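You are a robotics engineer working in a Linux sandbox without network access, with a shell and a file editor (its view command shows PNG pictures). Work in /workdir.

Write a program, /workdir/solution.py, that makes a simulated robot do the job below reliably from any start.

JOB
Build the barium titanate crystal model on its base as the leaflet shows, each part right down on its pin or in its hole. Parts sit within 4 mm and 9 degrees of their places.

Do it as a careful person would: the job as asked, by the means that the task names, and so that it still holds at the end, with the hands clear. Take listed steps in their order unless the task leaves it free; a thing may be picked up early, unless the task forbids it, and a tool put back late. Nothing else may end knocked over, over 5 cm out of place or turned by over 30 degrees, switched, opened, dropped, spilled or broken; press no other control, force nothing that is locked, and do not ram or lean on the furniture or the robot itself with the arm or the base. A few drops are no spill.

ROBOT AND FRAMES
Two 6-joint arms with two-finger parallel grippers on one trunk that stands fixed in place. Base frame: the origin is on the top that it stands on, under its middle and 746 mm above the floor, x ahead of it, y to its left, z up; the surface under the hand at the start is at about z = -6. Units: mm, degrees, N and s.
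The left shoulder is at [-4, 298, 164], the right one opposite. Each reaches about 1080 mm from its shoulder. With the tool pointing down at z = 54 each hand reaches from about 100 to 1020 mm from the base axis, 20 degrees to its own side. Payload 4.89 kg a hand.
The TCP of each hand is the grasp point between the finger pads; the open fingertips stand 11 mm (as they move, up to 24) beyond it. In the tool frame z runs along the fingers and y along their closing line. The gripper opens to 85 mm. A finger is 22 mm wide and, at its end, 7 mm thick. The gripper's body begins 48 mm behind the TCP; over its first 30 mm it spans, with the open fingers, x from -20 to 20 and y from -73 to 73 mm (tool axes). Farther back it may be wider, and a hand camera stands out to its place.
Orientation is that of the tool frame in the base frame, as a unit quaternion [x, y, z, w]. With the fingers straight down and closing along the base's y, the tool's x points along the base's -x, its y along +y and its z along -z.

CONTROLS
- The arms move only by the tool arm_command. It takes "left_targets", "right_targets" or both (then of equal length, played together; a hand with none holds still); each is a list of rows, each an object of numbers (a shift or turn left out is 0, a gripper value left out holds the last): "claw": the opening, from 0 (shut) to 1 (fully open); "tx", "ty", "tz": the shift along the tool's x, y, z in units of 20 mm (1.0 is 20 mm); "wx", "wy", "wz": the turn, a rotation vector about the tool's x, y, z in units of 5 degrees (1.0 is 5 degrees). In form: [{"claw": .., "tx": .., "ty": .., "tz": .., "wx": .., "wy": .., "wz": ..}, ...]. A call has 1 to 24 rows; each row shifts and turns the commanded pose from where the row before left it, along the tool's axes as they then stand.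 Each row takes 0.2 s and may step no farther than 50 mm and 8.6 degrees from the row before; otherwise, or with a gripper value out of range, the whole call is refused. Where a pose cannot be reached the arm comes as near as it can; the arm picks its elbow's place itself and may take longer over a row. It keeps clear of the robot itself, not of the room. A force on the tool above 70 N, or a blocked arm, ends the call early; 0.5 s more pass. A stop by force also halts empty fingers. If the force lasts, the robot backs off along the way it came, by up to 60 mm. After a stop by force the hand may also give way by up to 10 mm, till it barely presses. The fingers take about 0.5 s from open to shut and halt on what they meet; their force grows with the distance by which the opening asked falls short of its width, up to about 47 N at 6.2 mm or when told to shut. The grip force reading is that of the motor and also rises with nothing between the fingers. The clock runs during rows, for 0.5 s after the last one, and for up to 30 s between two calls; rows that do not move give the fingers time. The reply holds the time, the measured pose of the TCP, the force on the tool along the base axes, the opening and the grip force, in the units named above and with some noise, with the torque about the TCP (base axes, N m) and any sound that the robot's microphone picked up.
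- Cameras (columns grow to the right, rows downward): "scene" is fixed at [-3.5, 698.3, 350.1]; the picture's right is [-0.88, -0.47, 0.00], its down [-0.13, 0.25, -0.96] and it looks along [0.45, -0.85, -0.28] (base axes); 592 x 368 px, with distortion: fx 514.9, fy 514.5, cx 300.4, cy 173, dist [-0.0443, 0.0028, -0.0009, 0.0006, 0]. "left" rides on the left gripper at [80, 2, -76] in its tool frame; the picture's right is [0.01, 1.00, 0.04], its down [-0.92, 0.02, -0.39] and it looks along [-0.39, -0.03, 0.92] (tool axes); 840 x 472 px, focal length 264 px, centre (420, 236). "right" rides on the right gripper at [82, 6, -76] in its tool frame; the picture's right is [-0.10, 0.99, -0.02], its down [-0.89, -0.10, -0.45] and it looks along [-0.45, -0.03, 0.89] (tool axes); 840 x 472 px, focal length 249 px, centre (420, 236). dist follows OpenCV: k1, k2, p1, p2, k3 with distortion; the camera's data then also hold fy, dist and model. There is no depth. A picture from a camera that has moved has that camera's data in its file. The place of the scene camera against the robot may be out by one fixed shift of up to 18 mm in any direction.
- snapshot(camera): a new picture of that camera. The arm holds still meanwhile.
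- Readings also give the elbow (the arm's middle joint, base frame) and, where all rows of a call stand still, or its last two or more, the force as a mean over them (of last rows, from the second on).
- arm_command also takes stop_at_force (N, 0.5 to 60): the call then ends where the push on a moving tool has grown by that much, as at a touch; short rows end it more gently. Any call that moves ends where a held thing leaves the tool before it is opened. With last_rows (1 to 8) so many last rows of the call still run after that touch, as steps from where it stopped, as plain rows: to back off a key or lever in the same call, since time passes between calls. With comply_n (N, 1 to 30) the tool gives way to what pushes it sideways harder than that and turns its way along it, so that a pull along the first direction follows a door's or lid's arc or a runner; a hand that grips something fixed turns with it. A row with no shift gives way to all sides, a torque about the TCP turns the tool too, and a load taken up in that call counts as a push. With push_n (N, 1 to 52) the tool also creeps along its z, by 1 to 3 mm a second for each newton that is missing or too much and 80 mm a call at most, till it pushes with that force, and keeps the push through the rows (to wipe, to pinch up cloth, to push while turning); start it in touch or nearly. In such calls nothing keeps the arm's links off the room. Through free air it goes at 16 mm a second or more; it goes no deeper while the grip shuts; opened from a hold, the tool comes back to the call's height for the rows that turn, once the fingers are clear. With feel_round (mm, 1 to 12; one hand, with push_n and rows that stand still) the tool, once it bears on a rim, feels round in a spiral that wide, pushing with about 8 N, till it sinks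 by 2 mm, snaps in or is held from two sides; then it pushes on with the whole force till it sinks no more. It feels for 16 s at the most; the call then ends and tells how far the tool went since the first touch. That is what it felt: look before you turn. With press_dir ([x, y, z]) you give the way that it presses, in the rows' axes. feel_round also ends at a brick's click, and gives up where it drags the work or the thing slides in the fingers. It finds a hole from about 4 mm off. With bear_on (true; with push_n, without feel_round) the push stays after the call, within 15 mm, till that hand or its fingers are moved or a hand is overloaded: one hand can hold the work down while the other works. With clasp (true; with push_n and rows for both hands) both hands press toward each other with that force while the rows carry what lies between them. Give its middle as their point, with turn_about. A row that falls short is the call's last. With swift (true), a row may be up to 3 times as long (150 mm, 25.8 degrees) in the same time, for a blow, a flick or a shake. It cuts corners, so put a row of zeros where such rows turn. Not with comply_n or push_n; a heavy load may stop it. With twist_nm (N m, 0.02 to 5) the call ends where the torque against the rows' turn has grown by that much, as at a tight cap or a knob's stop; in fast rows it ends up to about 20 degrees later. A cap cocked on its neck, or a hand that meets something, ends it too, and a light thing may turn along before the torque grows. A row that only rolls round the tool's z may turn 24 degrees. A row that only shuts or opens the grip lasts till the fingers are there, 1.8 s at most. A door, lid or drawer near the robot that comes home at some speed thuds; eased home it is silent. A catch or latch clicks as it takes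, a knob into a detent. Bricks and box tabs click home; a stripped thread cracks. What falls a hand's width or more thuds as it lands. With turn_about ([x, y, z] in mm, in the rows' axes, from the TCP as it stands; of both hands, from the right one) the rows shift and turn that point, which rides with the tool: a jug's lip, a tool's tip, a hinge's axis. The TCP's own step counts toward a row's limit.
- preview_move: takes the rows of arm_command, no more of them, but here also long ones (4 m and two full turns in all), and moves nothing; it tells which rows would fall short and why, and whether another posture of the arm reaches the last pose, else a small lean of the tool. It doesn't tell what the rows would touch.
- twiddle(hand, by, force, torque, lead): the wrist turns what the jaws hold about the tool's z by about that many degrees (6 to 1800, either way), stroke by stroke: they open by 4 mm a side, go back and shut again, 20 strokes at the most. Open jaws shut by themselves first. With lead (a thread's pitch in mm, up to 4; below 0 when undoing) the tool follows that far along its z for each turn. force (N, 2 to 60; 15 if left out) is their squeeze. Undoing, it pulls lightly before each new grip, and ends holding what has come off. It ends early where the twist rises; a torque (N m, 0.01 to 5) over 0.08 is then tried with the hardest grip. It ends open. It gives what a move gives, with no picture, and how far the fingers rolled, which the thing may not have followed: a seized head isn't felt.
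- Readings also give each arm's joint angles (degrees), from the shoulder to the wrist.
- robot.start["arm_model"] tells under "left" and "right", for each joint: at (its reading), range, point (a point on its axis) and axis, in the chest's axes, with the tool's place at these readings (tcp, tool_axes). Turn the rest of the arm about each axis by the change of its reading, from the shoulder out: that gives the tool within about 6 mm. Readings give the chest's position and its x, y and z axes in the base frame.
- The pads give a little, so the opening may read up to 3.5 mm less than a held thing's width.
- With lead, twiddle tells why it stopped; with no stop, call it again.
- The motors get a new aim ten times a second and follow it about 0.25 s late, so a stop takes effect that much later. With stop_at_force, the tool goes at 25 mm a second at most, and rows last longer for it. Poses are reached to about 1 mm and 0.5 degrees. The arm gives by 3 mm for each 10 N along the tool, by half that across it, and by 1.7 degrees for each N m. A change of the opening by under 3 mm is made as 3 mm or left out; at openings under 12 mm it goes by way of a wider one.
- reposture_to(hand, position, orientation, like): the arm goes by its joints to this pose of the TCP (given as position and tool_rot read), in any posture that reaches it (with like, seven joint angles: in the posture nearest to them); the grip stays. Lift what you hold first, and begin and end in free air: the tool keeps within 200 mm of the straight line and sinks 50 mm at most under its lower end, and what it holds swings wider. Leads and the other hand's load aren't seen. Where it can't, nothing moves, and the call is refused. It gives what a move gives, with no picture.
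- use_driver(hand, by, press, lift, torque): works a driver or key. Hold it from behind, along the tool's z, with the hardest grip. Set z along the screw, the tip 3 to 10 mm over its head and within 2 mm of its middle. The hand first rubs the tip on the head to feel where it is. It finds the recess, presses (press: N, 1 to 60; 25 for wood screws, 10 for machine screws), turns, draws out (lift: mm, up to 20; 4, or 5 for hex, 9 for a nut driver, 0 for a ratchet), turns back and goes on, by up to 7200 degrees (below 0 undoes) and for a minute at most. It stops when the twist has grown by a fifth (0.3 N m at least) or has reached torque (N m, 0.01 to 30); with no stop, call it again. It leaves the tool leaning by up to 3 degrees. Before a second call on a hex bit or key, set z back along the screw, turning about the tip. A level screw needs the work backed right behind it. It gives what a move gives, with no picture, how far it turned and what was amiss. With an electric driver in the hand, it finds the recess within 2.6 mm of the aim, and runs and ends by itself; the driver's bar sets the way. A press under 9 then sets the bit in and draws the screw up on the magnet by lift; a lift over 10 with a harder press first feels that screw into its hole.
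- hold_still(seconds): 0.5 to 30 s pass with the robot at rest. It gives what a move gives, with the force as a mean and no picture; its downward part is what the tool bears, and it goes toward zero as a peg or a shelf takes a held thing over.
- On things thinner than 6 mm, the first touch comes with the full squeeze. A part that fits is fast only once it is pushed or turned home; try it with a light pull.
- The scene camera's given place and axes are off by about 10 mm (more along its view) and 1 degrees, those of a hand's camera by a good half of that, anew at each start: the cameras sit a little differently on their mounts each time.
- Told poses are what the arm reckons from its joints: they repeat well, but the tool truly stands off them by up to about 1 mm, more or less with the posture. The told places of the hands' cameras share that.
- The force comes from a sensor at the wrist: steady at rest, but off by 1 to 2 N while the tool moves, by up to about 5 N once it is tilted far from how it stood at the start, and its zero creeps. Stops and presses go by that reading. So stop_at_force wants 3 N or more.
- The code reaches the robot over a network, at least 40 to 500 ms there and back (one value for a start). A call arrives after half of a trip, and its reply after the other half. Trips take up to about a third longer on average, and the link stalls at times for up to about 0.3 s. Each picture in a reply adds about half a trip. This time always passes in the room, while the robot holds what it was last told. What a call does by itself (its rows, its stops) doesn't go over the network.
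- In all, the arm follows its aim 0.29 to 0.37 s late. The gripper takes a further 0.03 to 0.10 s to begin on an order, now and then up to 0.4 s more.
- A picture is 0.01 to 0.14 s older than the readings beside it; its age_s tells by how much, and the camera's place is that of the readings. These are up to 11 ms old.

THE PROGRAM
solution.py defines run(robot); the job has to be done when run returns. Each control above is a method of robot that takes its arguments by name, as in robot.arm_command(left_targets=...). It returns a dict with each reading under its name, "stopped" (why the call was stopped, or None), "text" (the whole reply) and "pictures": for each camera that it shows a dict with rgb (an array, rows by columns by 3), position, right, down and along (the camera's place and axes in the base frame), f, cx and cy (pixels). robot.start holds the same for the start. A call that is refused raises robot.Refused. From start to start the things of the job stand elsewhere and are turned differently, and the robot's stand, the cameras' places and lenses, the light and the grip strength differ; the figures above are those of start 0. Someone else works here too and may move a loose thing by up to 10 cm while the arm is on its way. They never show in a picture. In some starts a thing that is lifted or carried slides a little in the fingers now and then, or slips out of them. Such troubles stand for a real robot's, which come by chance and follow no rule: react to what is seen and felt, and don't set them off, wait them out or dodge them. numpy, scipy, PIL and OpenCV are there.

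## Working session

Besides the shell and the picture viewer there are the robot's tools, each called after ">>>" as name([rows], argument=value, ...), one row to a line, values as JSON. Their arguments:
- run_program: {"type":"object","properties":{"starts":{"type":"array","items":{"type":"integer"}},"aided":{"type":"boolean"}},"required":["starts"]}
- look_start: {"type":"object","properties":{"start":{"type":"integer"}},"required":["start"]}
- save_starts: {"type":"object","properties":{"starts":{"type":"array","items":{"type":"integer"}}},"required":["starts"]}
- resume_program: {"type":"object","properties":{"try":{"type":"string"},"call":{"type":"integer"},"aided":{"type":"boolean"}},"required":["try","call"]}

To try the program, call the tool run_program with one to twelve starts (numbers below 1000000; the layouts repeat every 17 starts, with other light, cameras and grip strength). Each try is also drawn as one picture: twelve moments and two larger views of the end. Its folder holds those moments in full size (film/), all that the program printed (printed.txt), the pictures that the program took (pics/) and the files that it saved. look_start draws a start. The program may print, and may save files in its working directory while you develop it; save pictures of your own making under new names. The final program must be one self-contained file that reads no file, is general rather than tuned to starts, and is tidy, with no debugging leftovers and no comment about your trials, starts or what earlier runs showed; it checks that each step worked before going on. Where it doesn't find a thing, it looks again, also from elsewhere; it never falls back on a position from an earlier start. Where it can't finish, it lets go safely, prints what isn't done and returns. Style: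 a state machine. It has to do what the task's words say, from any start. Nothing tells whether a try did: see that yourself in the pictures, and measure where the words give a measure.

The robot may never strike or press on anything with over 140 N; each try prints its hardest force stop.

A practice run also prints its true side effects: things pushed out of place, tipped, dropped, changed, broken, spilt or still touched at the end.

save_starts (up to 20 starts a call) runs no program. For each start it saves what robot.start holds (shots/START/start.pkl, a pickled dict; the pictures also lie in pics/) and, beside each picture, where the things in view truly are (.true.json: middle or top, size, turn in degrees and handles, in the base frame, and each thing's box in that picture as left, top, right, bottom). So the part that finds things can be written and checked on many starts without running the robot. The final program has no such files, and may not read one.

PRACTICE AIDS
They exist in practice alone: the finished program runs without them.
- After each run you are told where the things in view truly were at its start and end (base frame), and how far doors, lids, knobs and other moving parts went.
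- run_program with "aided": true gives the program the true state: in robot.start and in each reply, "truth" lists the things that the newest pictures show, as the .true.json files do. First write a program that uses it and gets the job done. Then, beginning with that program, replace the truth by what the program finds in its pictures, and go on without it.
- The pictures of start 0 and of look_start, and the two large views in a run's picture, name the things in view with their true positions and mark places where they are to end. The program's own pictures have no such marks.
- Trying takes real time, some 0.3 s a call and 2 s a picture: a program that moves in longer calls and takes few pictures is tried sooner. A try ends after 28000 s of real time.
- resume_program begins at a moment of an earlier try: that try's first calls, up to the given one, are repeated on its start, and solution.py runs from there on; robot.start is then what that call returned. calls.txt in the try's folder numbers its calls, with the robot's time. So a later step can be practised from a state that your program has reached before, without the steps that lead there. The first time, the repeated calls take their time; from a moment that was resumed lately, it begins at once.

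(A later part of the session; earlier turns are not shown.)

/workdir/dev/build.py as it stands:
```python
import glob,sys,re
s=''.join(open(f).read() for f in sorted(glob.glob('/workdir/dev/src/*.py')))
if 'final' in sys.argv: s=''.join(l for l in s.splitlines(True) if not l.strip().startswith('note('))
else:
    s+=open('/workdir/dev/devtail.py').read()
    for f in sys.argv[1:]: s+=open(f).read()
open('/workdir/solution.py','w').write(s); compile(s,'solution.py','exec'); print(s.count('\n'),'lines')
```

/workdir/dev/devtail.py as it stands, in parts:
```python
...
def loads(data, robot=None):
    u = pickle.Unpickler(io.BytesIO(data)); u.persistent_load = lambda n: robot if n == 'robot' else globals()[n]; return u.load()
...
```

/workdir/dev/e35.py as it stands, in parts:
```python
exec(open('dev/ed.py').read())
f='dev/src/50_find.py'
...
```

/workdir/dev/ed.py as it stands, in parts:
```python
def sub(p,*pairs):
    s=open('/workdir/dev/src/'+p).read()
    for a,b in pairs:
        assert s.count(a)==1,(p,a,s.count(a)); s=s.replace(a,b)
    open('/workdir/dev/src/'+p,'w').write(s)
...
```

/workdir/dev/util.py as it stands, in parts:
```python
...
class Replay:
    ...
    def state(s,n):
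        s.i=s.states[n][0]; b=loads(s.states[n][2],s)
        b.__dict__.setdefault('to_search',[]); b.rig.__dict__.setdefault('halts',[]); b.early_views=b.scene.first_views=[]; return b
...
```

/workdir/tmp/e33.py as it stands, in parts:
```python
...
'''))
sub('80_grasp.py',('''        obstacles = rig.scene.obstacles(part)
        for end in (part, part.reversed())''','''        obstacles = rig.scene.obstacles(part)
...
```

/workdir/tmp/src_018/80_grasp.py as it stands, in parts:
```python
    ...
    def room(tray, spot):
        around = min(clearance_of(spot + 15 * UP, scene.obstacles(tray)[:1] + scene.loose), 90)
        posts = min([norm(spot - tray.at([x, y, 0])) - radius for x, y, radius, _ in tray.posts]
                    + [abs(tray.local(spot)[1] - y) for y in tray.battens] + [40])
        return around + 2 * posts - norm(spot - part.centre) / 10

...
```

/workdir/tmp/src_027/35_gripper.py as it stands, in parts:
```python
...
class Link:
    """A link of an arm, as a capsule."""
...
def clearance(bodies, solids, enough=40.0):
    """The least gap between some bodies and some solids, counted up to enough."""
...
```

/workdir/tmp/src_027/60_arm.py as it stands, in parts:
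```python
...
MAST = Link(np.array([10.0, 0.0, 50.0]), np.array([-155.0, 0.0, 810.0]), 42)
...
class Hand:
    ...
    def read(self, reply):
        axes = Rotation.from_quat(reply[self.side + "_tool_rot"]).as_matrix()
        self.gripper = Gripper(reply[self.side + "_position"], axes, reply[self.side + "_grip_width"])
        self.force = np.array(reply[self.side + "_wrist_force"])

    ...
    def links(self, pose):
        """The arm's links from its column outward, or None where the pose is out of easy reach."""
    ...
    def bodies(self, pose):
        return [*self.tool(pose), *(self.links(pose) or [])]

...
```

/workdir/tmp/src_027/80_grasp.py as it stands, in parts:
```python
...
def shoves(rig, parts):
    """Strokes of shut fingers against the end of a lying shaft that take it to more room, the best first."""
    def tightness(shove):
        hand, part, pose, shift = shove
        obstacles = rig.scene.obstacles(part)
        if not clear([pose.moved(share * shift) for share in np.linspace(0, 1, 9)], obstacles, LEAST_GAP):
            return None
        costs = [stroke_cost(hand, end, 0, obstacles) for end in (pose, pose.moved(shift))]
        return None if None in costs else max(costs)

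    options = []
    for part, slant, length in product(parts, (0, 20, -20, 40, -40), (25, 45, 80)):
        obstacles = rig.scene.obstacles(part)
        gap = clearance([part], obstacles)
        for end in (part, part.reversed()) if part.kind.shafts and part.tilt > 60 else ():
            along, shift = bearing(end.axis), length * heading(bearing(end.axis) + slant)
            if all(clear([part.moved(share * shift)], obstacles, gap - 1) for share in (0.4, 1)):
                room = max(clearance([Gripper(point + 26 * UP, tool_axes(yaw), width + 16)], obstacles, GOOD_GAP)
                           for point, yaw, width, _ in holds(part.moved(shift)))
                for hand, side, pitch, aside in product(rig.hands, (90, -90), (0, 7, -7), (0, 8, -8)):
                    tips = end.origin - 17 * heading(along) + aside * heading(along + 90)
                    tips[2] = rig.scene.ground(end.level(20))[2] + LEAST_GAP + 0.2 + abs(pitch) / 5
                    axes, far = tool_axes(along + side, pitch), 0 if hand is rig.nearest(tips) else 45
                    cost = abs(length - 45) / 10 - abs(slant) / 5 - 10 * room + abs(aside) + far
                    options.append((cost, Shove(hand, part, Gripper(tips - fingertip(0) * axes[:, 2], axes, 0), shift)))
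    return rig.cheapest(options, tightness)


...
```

```bash
cd /workdir && for d in runs/02[2-9]_*; do [ -f $d/out.txt ] && { l=$(grep -n -m1 "hardest press" $d/out.txt | cut -c1-60); [ -n "$l" ] && echo "$d $l $(grep -o "hardest press[^}]*" $d/out.txt | tail -1)"; }; done; n=$(grep -n -m1 "hardest press" runs/029_start212/out.txt | cut -d: -f1); sed -n "$((n-10)),$((n+6))p" runs/029_start212/out.txt | cut -c1-330; sed -n 1,96p dev/src/60_arm.py
```

```text
runs/026_start8 1483:[1428] right 24 t 3152.00 [ 224.82 -489.12  220.13] err hardest press of base, trunk or arm so far': '80 N', 'stops so far': 2
runs/029_start212 443:[350] left 15 t 696.70 [ 284.72 -130.71   89.1 ] err [ 0 hardest press of base, trunk or arm so far': '77 N', 'stops so far': 1
[340] left 5 t 676.30 [ 237.74 -464.37   59.48] err [-0.04  0.07 -1.08] [0.11 0.01 0.01] F [-0.4 -0.1  0.4] w 28.30 None 
[340] == CARRY 8 #76 cpu 162
[342] right 5 t 679.10 [ 449.71 -238.27  460.  ] err [-1.61 -0.23 -0.1 ] [ 0.11 -0.23  0.11] F [ 0.3 -1.8  0.9] w 85.00 None 
[344] left 24 t 685.00 [ 280.3  -165.94  174.82] err [-0.4   0.24 -0.02] [-0.07  0.    0.2 ] F [-2.2  0.4  1.8] w 28.30 None 
[345] left 7 t 687.30 [ 285.31 -130.84  124.82] err [-0.61 -0.06 -0.62] [ 0.03 -0.14  0.17] F [-2.2  0.7  2. ] w 28.30 None 
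[345] == ALIGN 8 #77 cpu 162
[347] right 9 t 691.60 [ 383.97 -252.42  152.55] err [-0.47 -0.08 -0.05] [0.15 0.12 0.18] F [-0.4 -1.   0.8] w 20.40 None 
[349] base [-0.96  0.06  0.04] 0.95 21 [-0.4  -0.16  0.16] 0.97 152
[349] load [ 0.04  0.05 -1.49] [-0.46 -0.91  0.25] 0.65 148
[349] == INSERT 8 #78 cpu 164
[350] left 15 t 696.70 [ 284.72 -130.71   89.1 ] err [ 0.38 -0.29  3.8 ] [ 0.07  0.04 -0.13] F [-2.2  0.9  2.4] w 28.30 stopped in row 15 (left hand): the arm was blocked (forearm on something outside); the commanded pose is now the measured one {'the left forearm leant on something, up to 77 N': '', 'hardest press of base, trun
[350] depth0 [ 0.38 -0.29  0.8 ]
[352] right 3 t 699.60 [ 381.77 -246.84  108.19] err [-0.67  0.54  0.11] [-0.06 -0.07 -0.14] F [-0.8 -1.2  0.5] w 20.40 None {'the left forearm leant on something, up to 10 N': '', 'hardest press of base, trunk or arm so far': '77 N', 'stops so far': 1}
[354] base [ 0.11 -0.17  0.02] 0.94 17 [ 0.81 -0.3   0.11] 0.94 115
[354] load [-0.42  0.28 -1.09] [-0.59 -1.08  0.19] 0.70 135
[354] offset [0.08 0.29 0.64] 1.30
[354] == RELEASE 8 #79 cpu 166
# ---------------------------------------------------------------- one arm

MAST = Link(np.array([10.0, 0.0, 50.0]), np.array([-155.0, 0.0, 810.0]), 42)
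COLUMNS = [Link(np.array([60.0, y, 0.0]), np.array([60.0, y, SHOULDER_HEIGHT]), 62) for y in (420.0, -420.0)]
GIVE = 0.3  # mm that the arm yields to each newton


class Setback(Exception):
    """A step has gone wrong; the text says how."""


def off_columns(pose):
    """A pose, moved out of the zone round the columns' feet from which the robot keeps its fingers."""
    for column in COLUMNS:
        out = (pose.origin - column.start) * [1, 1, 0]
        least = np.interp(pose.origin[2], [26, 42, 90, 115], [114, 132, 132, 112])
        pose = pose.moved(max(least - norm(out), 0) * unit(out))
    return pose


class Hand:
    """One arm: its readings, the pose last commanded, the part that it holds, and the shape of its links."""

    def __init__(self, robot, side):
        self.robot, self.side = robot, side
        self.sign = 1 if side == "left" else -1
        self.column, self.other_column = COLUMNS[::self.sign]
        self.foot = self.column.start
        self.mount = Mount()
        self.hold, self.stops = None, []
        self.read(robot.start)
        self.aim = self.gripper

    def read(self, reply):
        axes = Rotation.from_quat(reply[self.side + "_tool_rot"]).as_matrix()
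        self.gripper = Gripper(reply[self.side + "_position"], axes, reply[self.side + "_grip_width"])
        self.force = np.array(reply[self.side + "_wrist_force"])

    def take(self, part):
        """Note that a part now sits so in the fingers."""
        self.hold = (part, self.gripper)

    def load(self, pose=None):
        """The held part, with the gripper as it stands or at another pose."""
        return self.hold[0].carried(self.hold[1], pose or self.gripper)

    def radius(self, pose):
        return norm((pose.wrist - self.foot)[:2])

    def facing(self, pose):
        aside = np.arcsin(min(WRIST_ASIDE / self.radius(pose), 1))
        return bearing(pose.wrist - self.foot) + self.sign * np.degrees(aside)

    def twist(self, pose):
        return wrap(tool_yaw(swing(pose.axis, -UP) @ pose.axes) - self.facing(pose))

    def links(self, pose):
        """The arm's links from its column outward, or None where the pose is out of easy reach."""
        ahead, left = heading(self.facing(pose)), heading(self.facing(pose) + 90)
        inward, shoulder = -self.sign * left, self.foot + SHOULDER_HEIGHT * UP
        onward = unit(np.cross(pose.axis, left))
        knuckle = pose.wrist - 100 * onward
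        out, up = (knuckle - shoulder) @ ahead, (knuckle - shoulder)[2]
        span = np.hypot(out, up)
        if self.radius(pose) < 165 or not 150 < span < 800:
            return None
        rise = np.arctan2(up, out) + np.arccos((UPPER_ARM ** 2 + span ** 2 - FOREARM ** 2) / (2 * UPPER_ARM * span))
        elbow = shoulder + UPPER_ARM * (np.cos(rise) * ahead + np.sin(rise) * UP)
        return [Link(shoulder + 38 * inward, shoulder + 158 * inward, 60),
                Link(shoulder + 138 * inward, elbow + 138 * inward, 50),
                Link(elbow + 138 * inward, elbow + 7 * inward, 58),
                Link(elbow + 7 * inward, knuckle - 127 * inward, 38),
                Link(knuckle - 157 * inward, knuckle, 40),
                Link(knuckle - 20 * onward, pose.wrist, 40),
                Link(pose.wrist - 20 * pose.axis, pose.wrist + 40 * pose.axis, 40)]

    def tool(self, pose):
        """The gripper at a pose, with what it holds."""
        return [pose.opened(self.gripper.width), self.load(pose)] if self.hold else [pose]

    def bodies(self, pose):
        return [*self.tool(pose), *(self.links(pose) or [])]

    def silhouette(self):
        """The gripper and the links as they stand."""
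        return [self.gripper, self.column, *(self.links(self.gripper) or [])]

    def fits(self, pose, obstacles, margin, spare=0.0, own_margin=5.0):
        """Whether the arm can take a pose with room to spare for its links, and the tool a margin from obstacles."""
        links = self.links(pose)
        if links is None or abs(self.twist(pose)) > 160 - spare:
            return False
        tool, trunk = self.tool(pose), [*COLUMNS, *links[:4], MAST]
        return (clear(links, [MAST, self.other_column, *obstacles], spare)
                and clear(tool, trunk, own_margin + spare) and clear(tool, obstacles, margin))
```

```bash
cd /workdir && cat > dev/t52.py <<'EOF'
exec(open('dev/util.py').read())
R=Replay('runs/029_start212'); b=R.state(79); rig=b.rig; sc=b.scene
rep=R.calls[349][2]; print(R.calls[349][0], rep['stopped'][:60])
L,Rr=rig.hands
for h in rig.hands: h.read(rep)
print('joints',rep['left_joint angles'],'elbow',rep['left_elbow'],'axis',L.gripper.axis,'right joints',rep['right_joint angles'],rep['right_elbow'])
for i,l in enumerate(L.links(L.gripper)):
    print(i,l.start.round(),l.end.round() if hasattr(l,'end') else '', 'mast %.0f'%clearance([l],[MAST],500),'room',[round(float(clearance([l],[r],500))) for r in sc.room],'right %.0f'%clearance([l],Rr.bodies(Rr.gripper),500))
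print(sc.room[1].origin,sc.room[1].half,sc.room[1].axes)
print(rep['text'][:1500])
EOF
python dev/t52.py; ls runs/029_start212/film
```

```text
arm_command stopped in row 15 (left hand): the arm was blocked (forearm 
joints [33.4, 40.8, 0.0, 132.3, 224.9, 33.3, 115.0] elbow [288.0, 261.0, 485.9] axis [-0.1  -0.94 -0.34] right joints [-5.9, -15.9, 0.0, 132.7, 109.9, 74.2, -50.8] [-55.0, -400.8, 572.8]
0 [ 39. 388. 164.] [-27. 288. 164.] mast 180 room [104, 500, 500, 67, 500] right 434
1 [-16. 305. 164.] [216. 152. 486.] mast 172 room [114, 416, 405, 163, 500] right 376
2 [216. 152. 486.] [288. 261. 486.] mast 225 room [428, 381, 325, 220, 500] right 368
3 [288. 261. 486.] [328. 235.  97.] mast 312 room [58, 208, 305, 211, 500] right 403
4 [344. 261.  97.] [258. 129.  97.] mast 195 room [56, 201, 287, 198, 500] right 321
5 [247. 136.  81.] [310.  95. 175.] mast 188 room [41, 196, 321, 327, 500] right 259
6 [312. 114. 182.] [306.  58. 161.] mast 230 room [121, 192, 319, 346, 500] right 225
[ 579.64 -158.58  127.99] [161.32 226.72  21.8 ] [[ 0.45  0.   -0.89]
 [ 0.    1.    0.  ]
 [ 0.89  0.    0.45]]
t: 696.7
left_position: [285.1, -131.0, 92.9]
left_tool_rot: [-0.36, 0.735, -0.486, -0.307]
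left_wrist_force: [-2.2, 0.9, 2.4]
left_moment: [0.33, -0.09, 0.33]
left_grip_width: 28.3
left_grip_force: 25.1
left_joint angles: [33.4, 40.8, 0.0, 132.3, 224.9, 33.3, 115.0]
left_elbow: [288.0, 261.0, 485.9]
right_position: [383.6, -252.5, 152.7]
right_tool_rot: [-0.371, 0.917, 0.149, 0.013]
right_wrist_force: [-0.6, -0.9, 0.7]
right_moment: [0.14, -0.1, -0.04]
right_grip_width: 20.4
right_grip_force: 0.0
right_joint angles: [-5.9, -15.9, 0.0, 132.7, 109.9, 74.2, -50.8]
right_elbow: [-55.0, -400.8, 572.8]
left joints allow a turn about the tool's z of: [290.0, -60.0]
the left forearm leant on something, up to 77 N
chest position: [0.1, 0.1, 164.0]
chest axes: [[1.0, -0.0001, 0.0001], [0.0001, 1.0, 0.0001], [-0.0001, -0.0001, 1.0]]
hardest press of base, trunk or arm so far: 77 N
stops so far: 1
stopped in row 15 (left hand): the arm was blocked (forearm on something outside); the commanded pose is now the measured one
00_0s.png
01_48s.png
02_126s.png
03_179s.png
04_282s.png
05_436s.png
06_704s.png
07_922s.png
08_1140s.png
09_1367s.png
10_1690s.png
11_2040s.png
```

View /workdir/runs/029_start212/film.png

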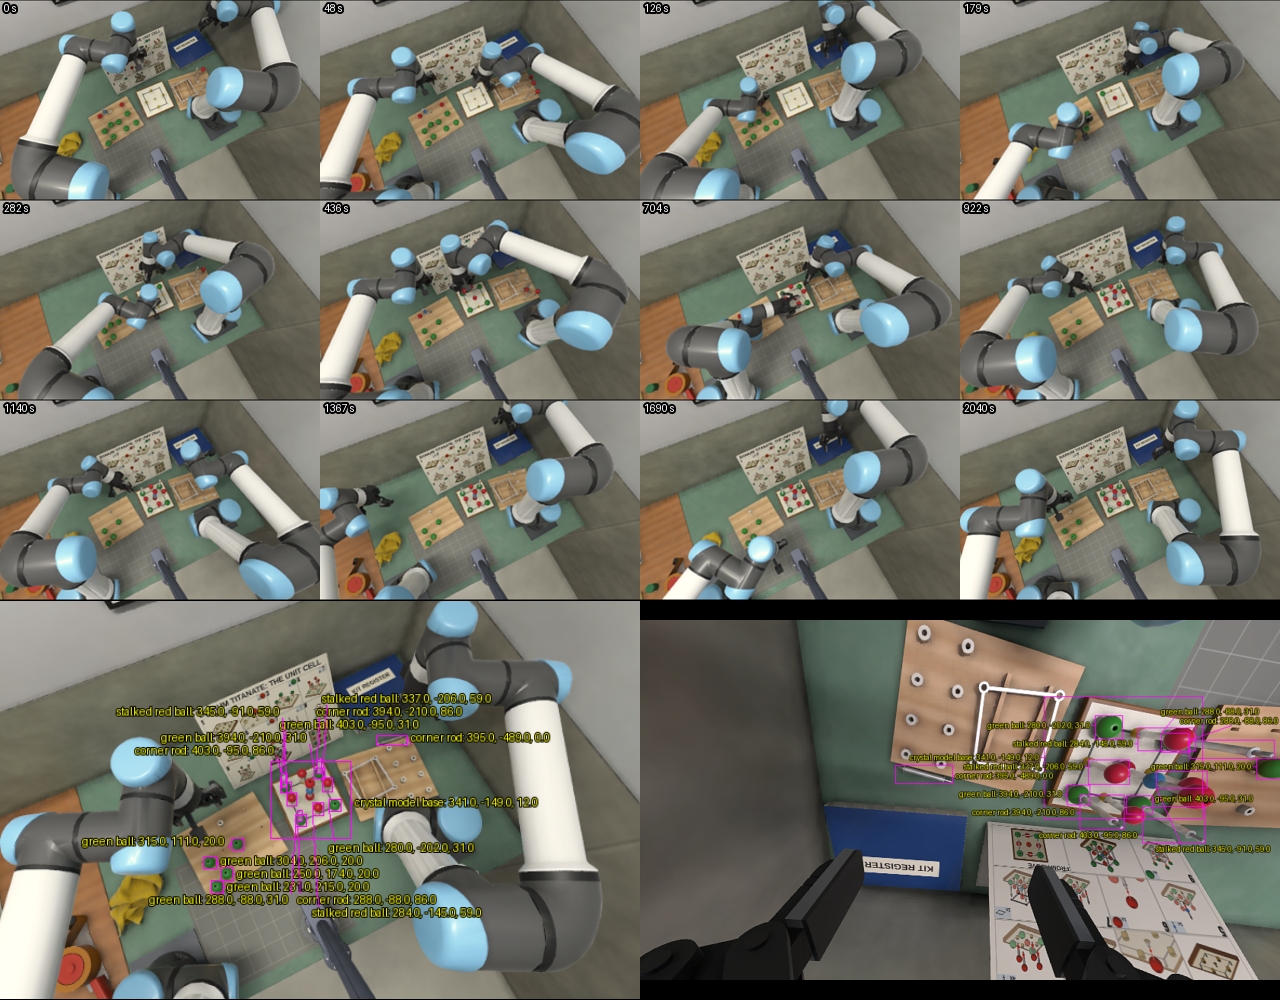

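```bash
cd /workdir && cat > dev/e36.py <<'EOF'
exec(open('dev/ed.py').read())
sub('60_arm.py',('''        return [Link(shoulder + 38''','''        berth = np.interp(knuckle[2], [200, 260], [66, 40])  # wider where the wrist comes low over the table
        return [Link(shoulder + 38'''),
 ('Link(knuckle - 157 * inward, knuckle, 40)','Link(knuckle - (197 - berth) * inward, knuckle, berth)'))
sub('80_grasp.py',('''                for hand, side, pitch, aside in product(rig.hands, (90, -90), (0, 7, -7), (0, 8, -8)):
''','''                on_target = [aside for aside in (0, 8, -8) if abs(aside + slant / 4) <= 8]
                for hand, side, pitch, aside in product(rig.hands, (90, -90), (0, 7, -7), on_target):
'''))
EOF
python dev/e36.py && cat dev/mkres.py && sed -n 1,200p dev/fake.py | tail -25; grep -n "== SHOVE" runs/029_start348/out.txt | head -1; python dev/t32.py 029_start348 $(grep "== SHOVE" runs/029_start348/out.txt | head -1 | sed 's/.*#\([0-9]*\).*/\1/')
```

```text
# mkres.py run state [extra harness files]: builds solution.py that resumes from a checkpoint
import sys,pickle,base64,zlib,os
run,n=sys.argv[1],int(sys.argv[2])
c,s=pickle.load(open(f'runs/{run}/rec.pkl','rb'))
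open('tmp/h_res.py','w').write(f'''

import base64, zlib
def _run(robot):
    b = loads(zlib.decompress(base64.b64decode({base64.b64encode(zlib.compress(s[n][2]))!r})), robot)
    b.__dict__.setdefault('to_search', []); b.rig.__dict__.setdefault('halts', []); b.early_views = b.scene.first_views = []
    Builder.prepare = lambda self: State.{s[n][1]}
    b.run()
''')
os.system('python dev/build.py tmp/h_res.py '+' '.join(sys.argv[3:])); print('resume at call',s[n][0],s[n][1])
        return r
    def preview_move(s,**k): return {'text':'ok'}
    def hold_still(s,**k): return s.rep()
    def arm_command(s,**k):
        for side,h in s.h.items():
            for r in k.get(side+'_targets',[]):
                t=20*np.array([r[a] for a in('tx','ty','tz')]); w=5*np.array([r[a] for a in('wx','wy','wz')]); assert norm(t)<50 and norm(w)<8.6
                h[0]=h[0]+h[1]@t; h[1]=h[1]@turn(w); s.t+=.2
                if 'claw' in r: h[2]=r['claw']*85 or s.b.plan.width
            if k.get('stop_at_force')==Builder.PUSH and side+'_targets' in k: h[0]=h[0]+2.5*UP
        s.t+=.8; s.n+=1; return s.rep()
seek=lambda t,*a:Fit(t,1.,999); fit_base=fit=seek; Rig.picture=lambda s,h:types.SimpleNamespace(eye=h.aim.at(CAMERA_PLACE)); checkpoint=lambda *a:''
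Scene.gone=lambda s,v:[]; Scene.follow_base=lambda s,v:0
def rev(s,views,c): print('v%d'%len(views),end=' '); new=[p for p in s.hidden if abs(p.centre-c)[:2].max()<190]; s.loose+=new; s.hidden=[p for p in s.hidden if p not in new]
Scene.review=rev
def dry(s,edit=None):
    _DEV['out']=open(f'tmp/fake{s}.txt','w'); t0=time.time()
    r=Fake(); b=r.b=Builder(r); b.scene.__dict__.update(loads(open(f'tmp/scene{s}.pkl','rb').read()).__dict__); sc=b.scene
    if edit: edit(b)
    def prep():
        b.prepared=True; b.search(); return State.SURVEY
    b.prepare=prep; b.PATIENCE=2; sc.hidden,sc.loose=sc.loose,[]
    b.run(); print(s,'sim %.0f calls %d cpu %.0f'%(r.t,r.n,time.time()-t0),flush=True); return b
if __name__=='__main__' and 'fake' in sys.argv[0]:
    for s in (map(int,sys.argv[1:]) if sys.argv[1:] else S6): dry(s)
395:[309] == SHOVE 8 #70 cpu 151
stalked red ball [ 160.74 -568.8    -0.92] [ 183.13 -651.43   10.49] {'Box0': -0.5, 'Box4': 23.6}
   (7.1, 'Box0') left [ 179. -630.   24.] [ 0.   -0.82 -0.57] 45
   (7.1, 'Box0') left [ 179. -630.   24.] [ 0.   -0.82 -0.57] 38
   (7.1, 'Box0') left [ 177. -630.   24.] [ 0.21 -0.79 -0.57] 45
   (7.1, 'Box0') left [ 177. -630.   24.] [ 0.21 -0.79 -0.57] 38
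   (6.3, 'RodTray') left [ 177. -629.   23.] [ 0.23 -0.86 -0.45] 45
```

```bash
cd /workdir && export OMP_NUM_THREADS=1 OPENBLAS_NUM_THREADS=1; seq 0 16 | timeout 560 xargs -P 2 -n 1 python dev/fake.py 2>&1 | cut -c1-150 | paste - - ; python dev/mkres.py 029_start212 116
```

```text
v4 v4 The model is built.	1 sim 519 calls 214 cpu 86
v4 v4 The model is built.	0 sim 550 calls 223 cpu 90
v4 v4 The model is built.	2 sim 553 calls 224 cpu 93
v4 v4 The model is built.	3 sim 567 calls 222 cpu 105
v4 v4 The model is built.	4 sim 551 calls 220 cpu 91
v4 v4 The model is built.	5 sim 552 calls 219 cpu 100
v4 v4 The model is built.	6 sim 549 calls 223 cpu 91
v4 v4 v4 v4 v4 v4 v4 v4 v4 shove: no corner rod is within reach	v4 v4 v4 v4 v4 v4 v4 v4 v4 shove: no corner rod is within reach
v4 v4 v4 v4 v4 v4 v4 v4 v4 shove: no corner rod is within reach	Not fitted: corner rod, square frame, green ball, green ball, green ball, green ball
7 sim 783 calls 269 cpu 130	v4 v4 The model is built.
8 sim 549 calls 222 cpu 97	v4 v4 The model is built.
9 sim 547 calls 221 cpu 91	v4 v4 The model is built.
10 sim 545 calls 220 cpu 97	
2313 lines
resume at call 488 APPROACH
```

```bash
cd /workdir && export OMP_NUM_THREADS=1 OPENBLAS_NUM_THREADS=1; python - <<'EOF'
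exec(open('dev/util.py').read())
print(Counter(p.kind.name for p in loads(open('tmp/scene7.pkl','rb').read()).loose))
EOF
seq 11 16 | timeout 560 xargs -P 2 -n 1 python dev/fake.py 2>&1 | cut -c1-150 | paste - -
```

```text
Counter({'green ball': 8, 'stalked red ball': 4, 'corner rod': 3, 'drilled red ball': 2, 'square frame': 1, 'blue centre ball': 1})
v4 v4 The model is built.	11 sim 544 calls 218 cpu 89
v4 v4 The model is built.	12 sim 558 calls 224 cpu 98
v4 v4 The model is built.	13 sim 542 calls 218 cpu 95
v4 v4 The model is built.	14 sim 545 calls 215 cpu 97
v4 v4 The model is built.	15 sim 553 calls 223 cpu 89
v4 v4 The model is built.	16 sim 565 calls 224 cpu 88
```

>>> resume_program(try="029_start212", call=488, aided=true)

```text
start 212: the program ran to its end; ended at 1494 s after 275 calls; force stops 0; side effects: none; picture: runs/030_start212/film.png
truly, at the start (base frame, mm): crystal model base middle [340.0, -148.0, 12.0], turned -94.0 degrees; green ball middle [231.0, 215.0, 20.0], turned -110.0 degrees; green ball middle [304.0, 207.0, 20.0], turned 133.0 degrees; green ball middle [250.0, 174.0, 20.0], turned -68.0 degrees; green ball middle [322.0, 159.0, 20.0], turned 77.0 degrees; corner rod middle [254.0, -439.0, 60.0], turned -99.0 degrees; green ball middle [257.0, 88.0, 20.0], turned 60.0 degrees; green ball middle [315.0, 112.0, 20.0], turned 107.0 degrees; corner rod middle [333.0, -442.0, 58.0], turned -166.0 degrees; green ball middle [262.0, 21.0, 20.0], turned 176.0 degrees; green ball middle [337.0, 44.0, 20.0], turned 115.0 degrees; corner rod middle [367.0, -457.0, 60.0], turned -99.0 degrees; stalked red ball middle [353.0, -497.0, 47.0], turned -125.0 degrees; drilled red ball middle [401.0, 197.0, 17.0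], turned -52.0 degrees; drilled red ball middle [404.0, 50.0, 17.0], turned -76.0 degrees; blue centre ball middle [398.0, 153.0, 60.0], turned -102.0 degrees
truly, at the end (base frame, mm): crystal model base middle [341.0, -149.0, 12.0], turned -94.0 degrees; green ball middle [280.0, -202.0, 146.0], turned -110.0 degrees; green ball middle [403.0, -95.0, 146.0], turned 104.0 degrees; corner rod middle [280.0, -202.0, 86.0], turned -39.0 degrees; green ball middle [287.0, -87.0, 146.0], turned -7.0 degrees; green ball middle [280.0, -202.0, 31.0], turned 138.0 degrees; corner rod middle [403.0, -95.0, 86.0], turned 146.0 degrees; green ball middle [394.0, -210.0, 31.0], turned 65.0 degrees; green ball middle [394.0, -210.0, 146.0], turned 137.0 degrees; corner rod middle [288.0, -88.0, 86.0], turned -166.0 degrees; green ball middle [403.0, -95.0, 31.0], turned 177.0 degrees; green ball middle [288.0, -88.0, 31.0], turned 71.0 degrees; corner rod middle [394.0, -210.0, 86.0], turned -100.0 degrees; stalked red ball middle [337.0, -206.0, 59.0], turned 111.0 degrees; stalked red ball middle [345.0, -91.0, 59.0], turned -129.0 degrees; stalked red ball middle [284.0, -145.0, 59.0], turned -110.0 degrees
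shove: no corner rod is within reach
shove: no corner rod is within reach
The model is built.
```

```bash
cd /workdir && grep -o "hardest press[^}]*" runs/030_start212/out.txt | sort | uniq -c; grep -c leant runs/030_start212/out.txt; python dev/build.py final && python -m py_compile solution.py && grep -n -E "note\(|checkpoint|_DEV|pickle|open\(|traceback|truth|_slip" solution.py | head; awk 'length>120' solution.py | wc -l; head -40 solution.py; cp solution.py tmp/final_031.py
```

```text
    123 hardest press of base, trunk or arm so far': '77 N', 'stops so far': 1
0
2239 lines
0
"""Builds the barium titanate crystal model on its base, in the order of its leaflet.

The kit is modelled as solids whose outlines are fitted to the pictures of the hands' cameras.
One hand carries each part while the other one watches. Builder, at the end, is the state machine.
"""
import heapq
from collections import Counter, namedtuple
from copy import copy
from dataclasses import dataclass, replace
from enum import Enum, auto
from functools import lru_cache
from itertools import chain, islice, product

import cv2
import numpy as np
from scipy.ndimage import gaussian_filter1d
from scipy.optimize import least_squares
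from scipy.spatial.transform import Rotation

UP = np.array([0.0, 0.0, 1.0])


# ---------------------------------------------------------------- geometry

def norm(v):
    return np.linalg.norm(v, axis=-1)


def unit(v):
    v = np.asarray(v, float)
    return v / np.maximum(norm(v)[..., None], 1e-9)


def turn(rotvec):
    """Rotation matrix of a rotation vector in degrees."""
    return Rotation.from_rotvec(rotvec, degrees=True).as_matrix()


def rotvec_of(matrix):
    return Rotation.from_matrix(matrix).as_rotvec(degrees=True)
```

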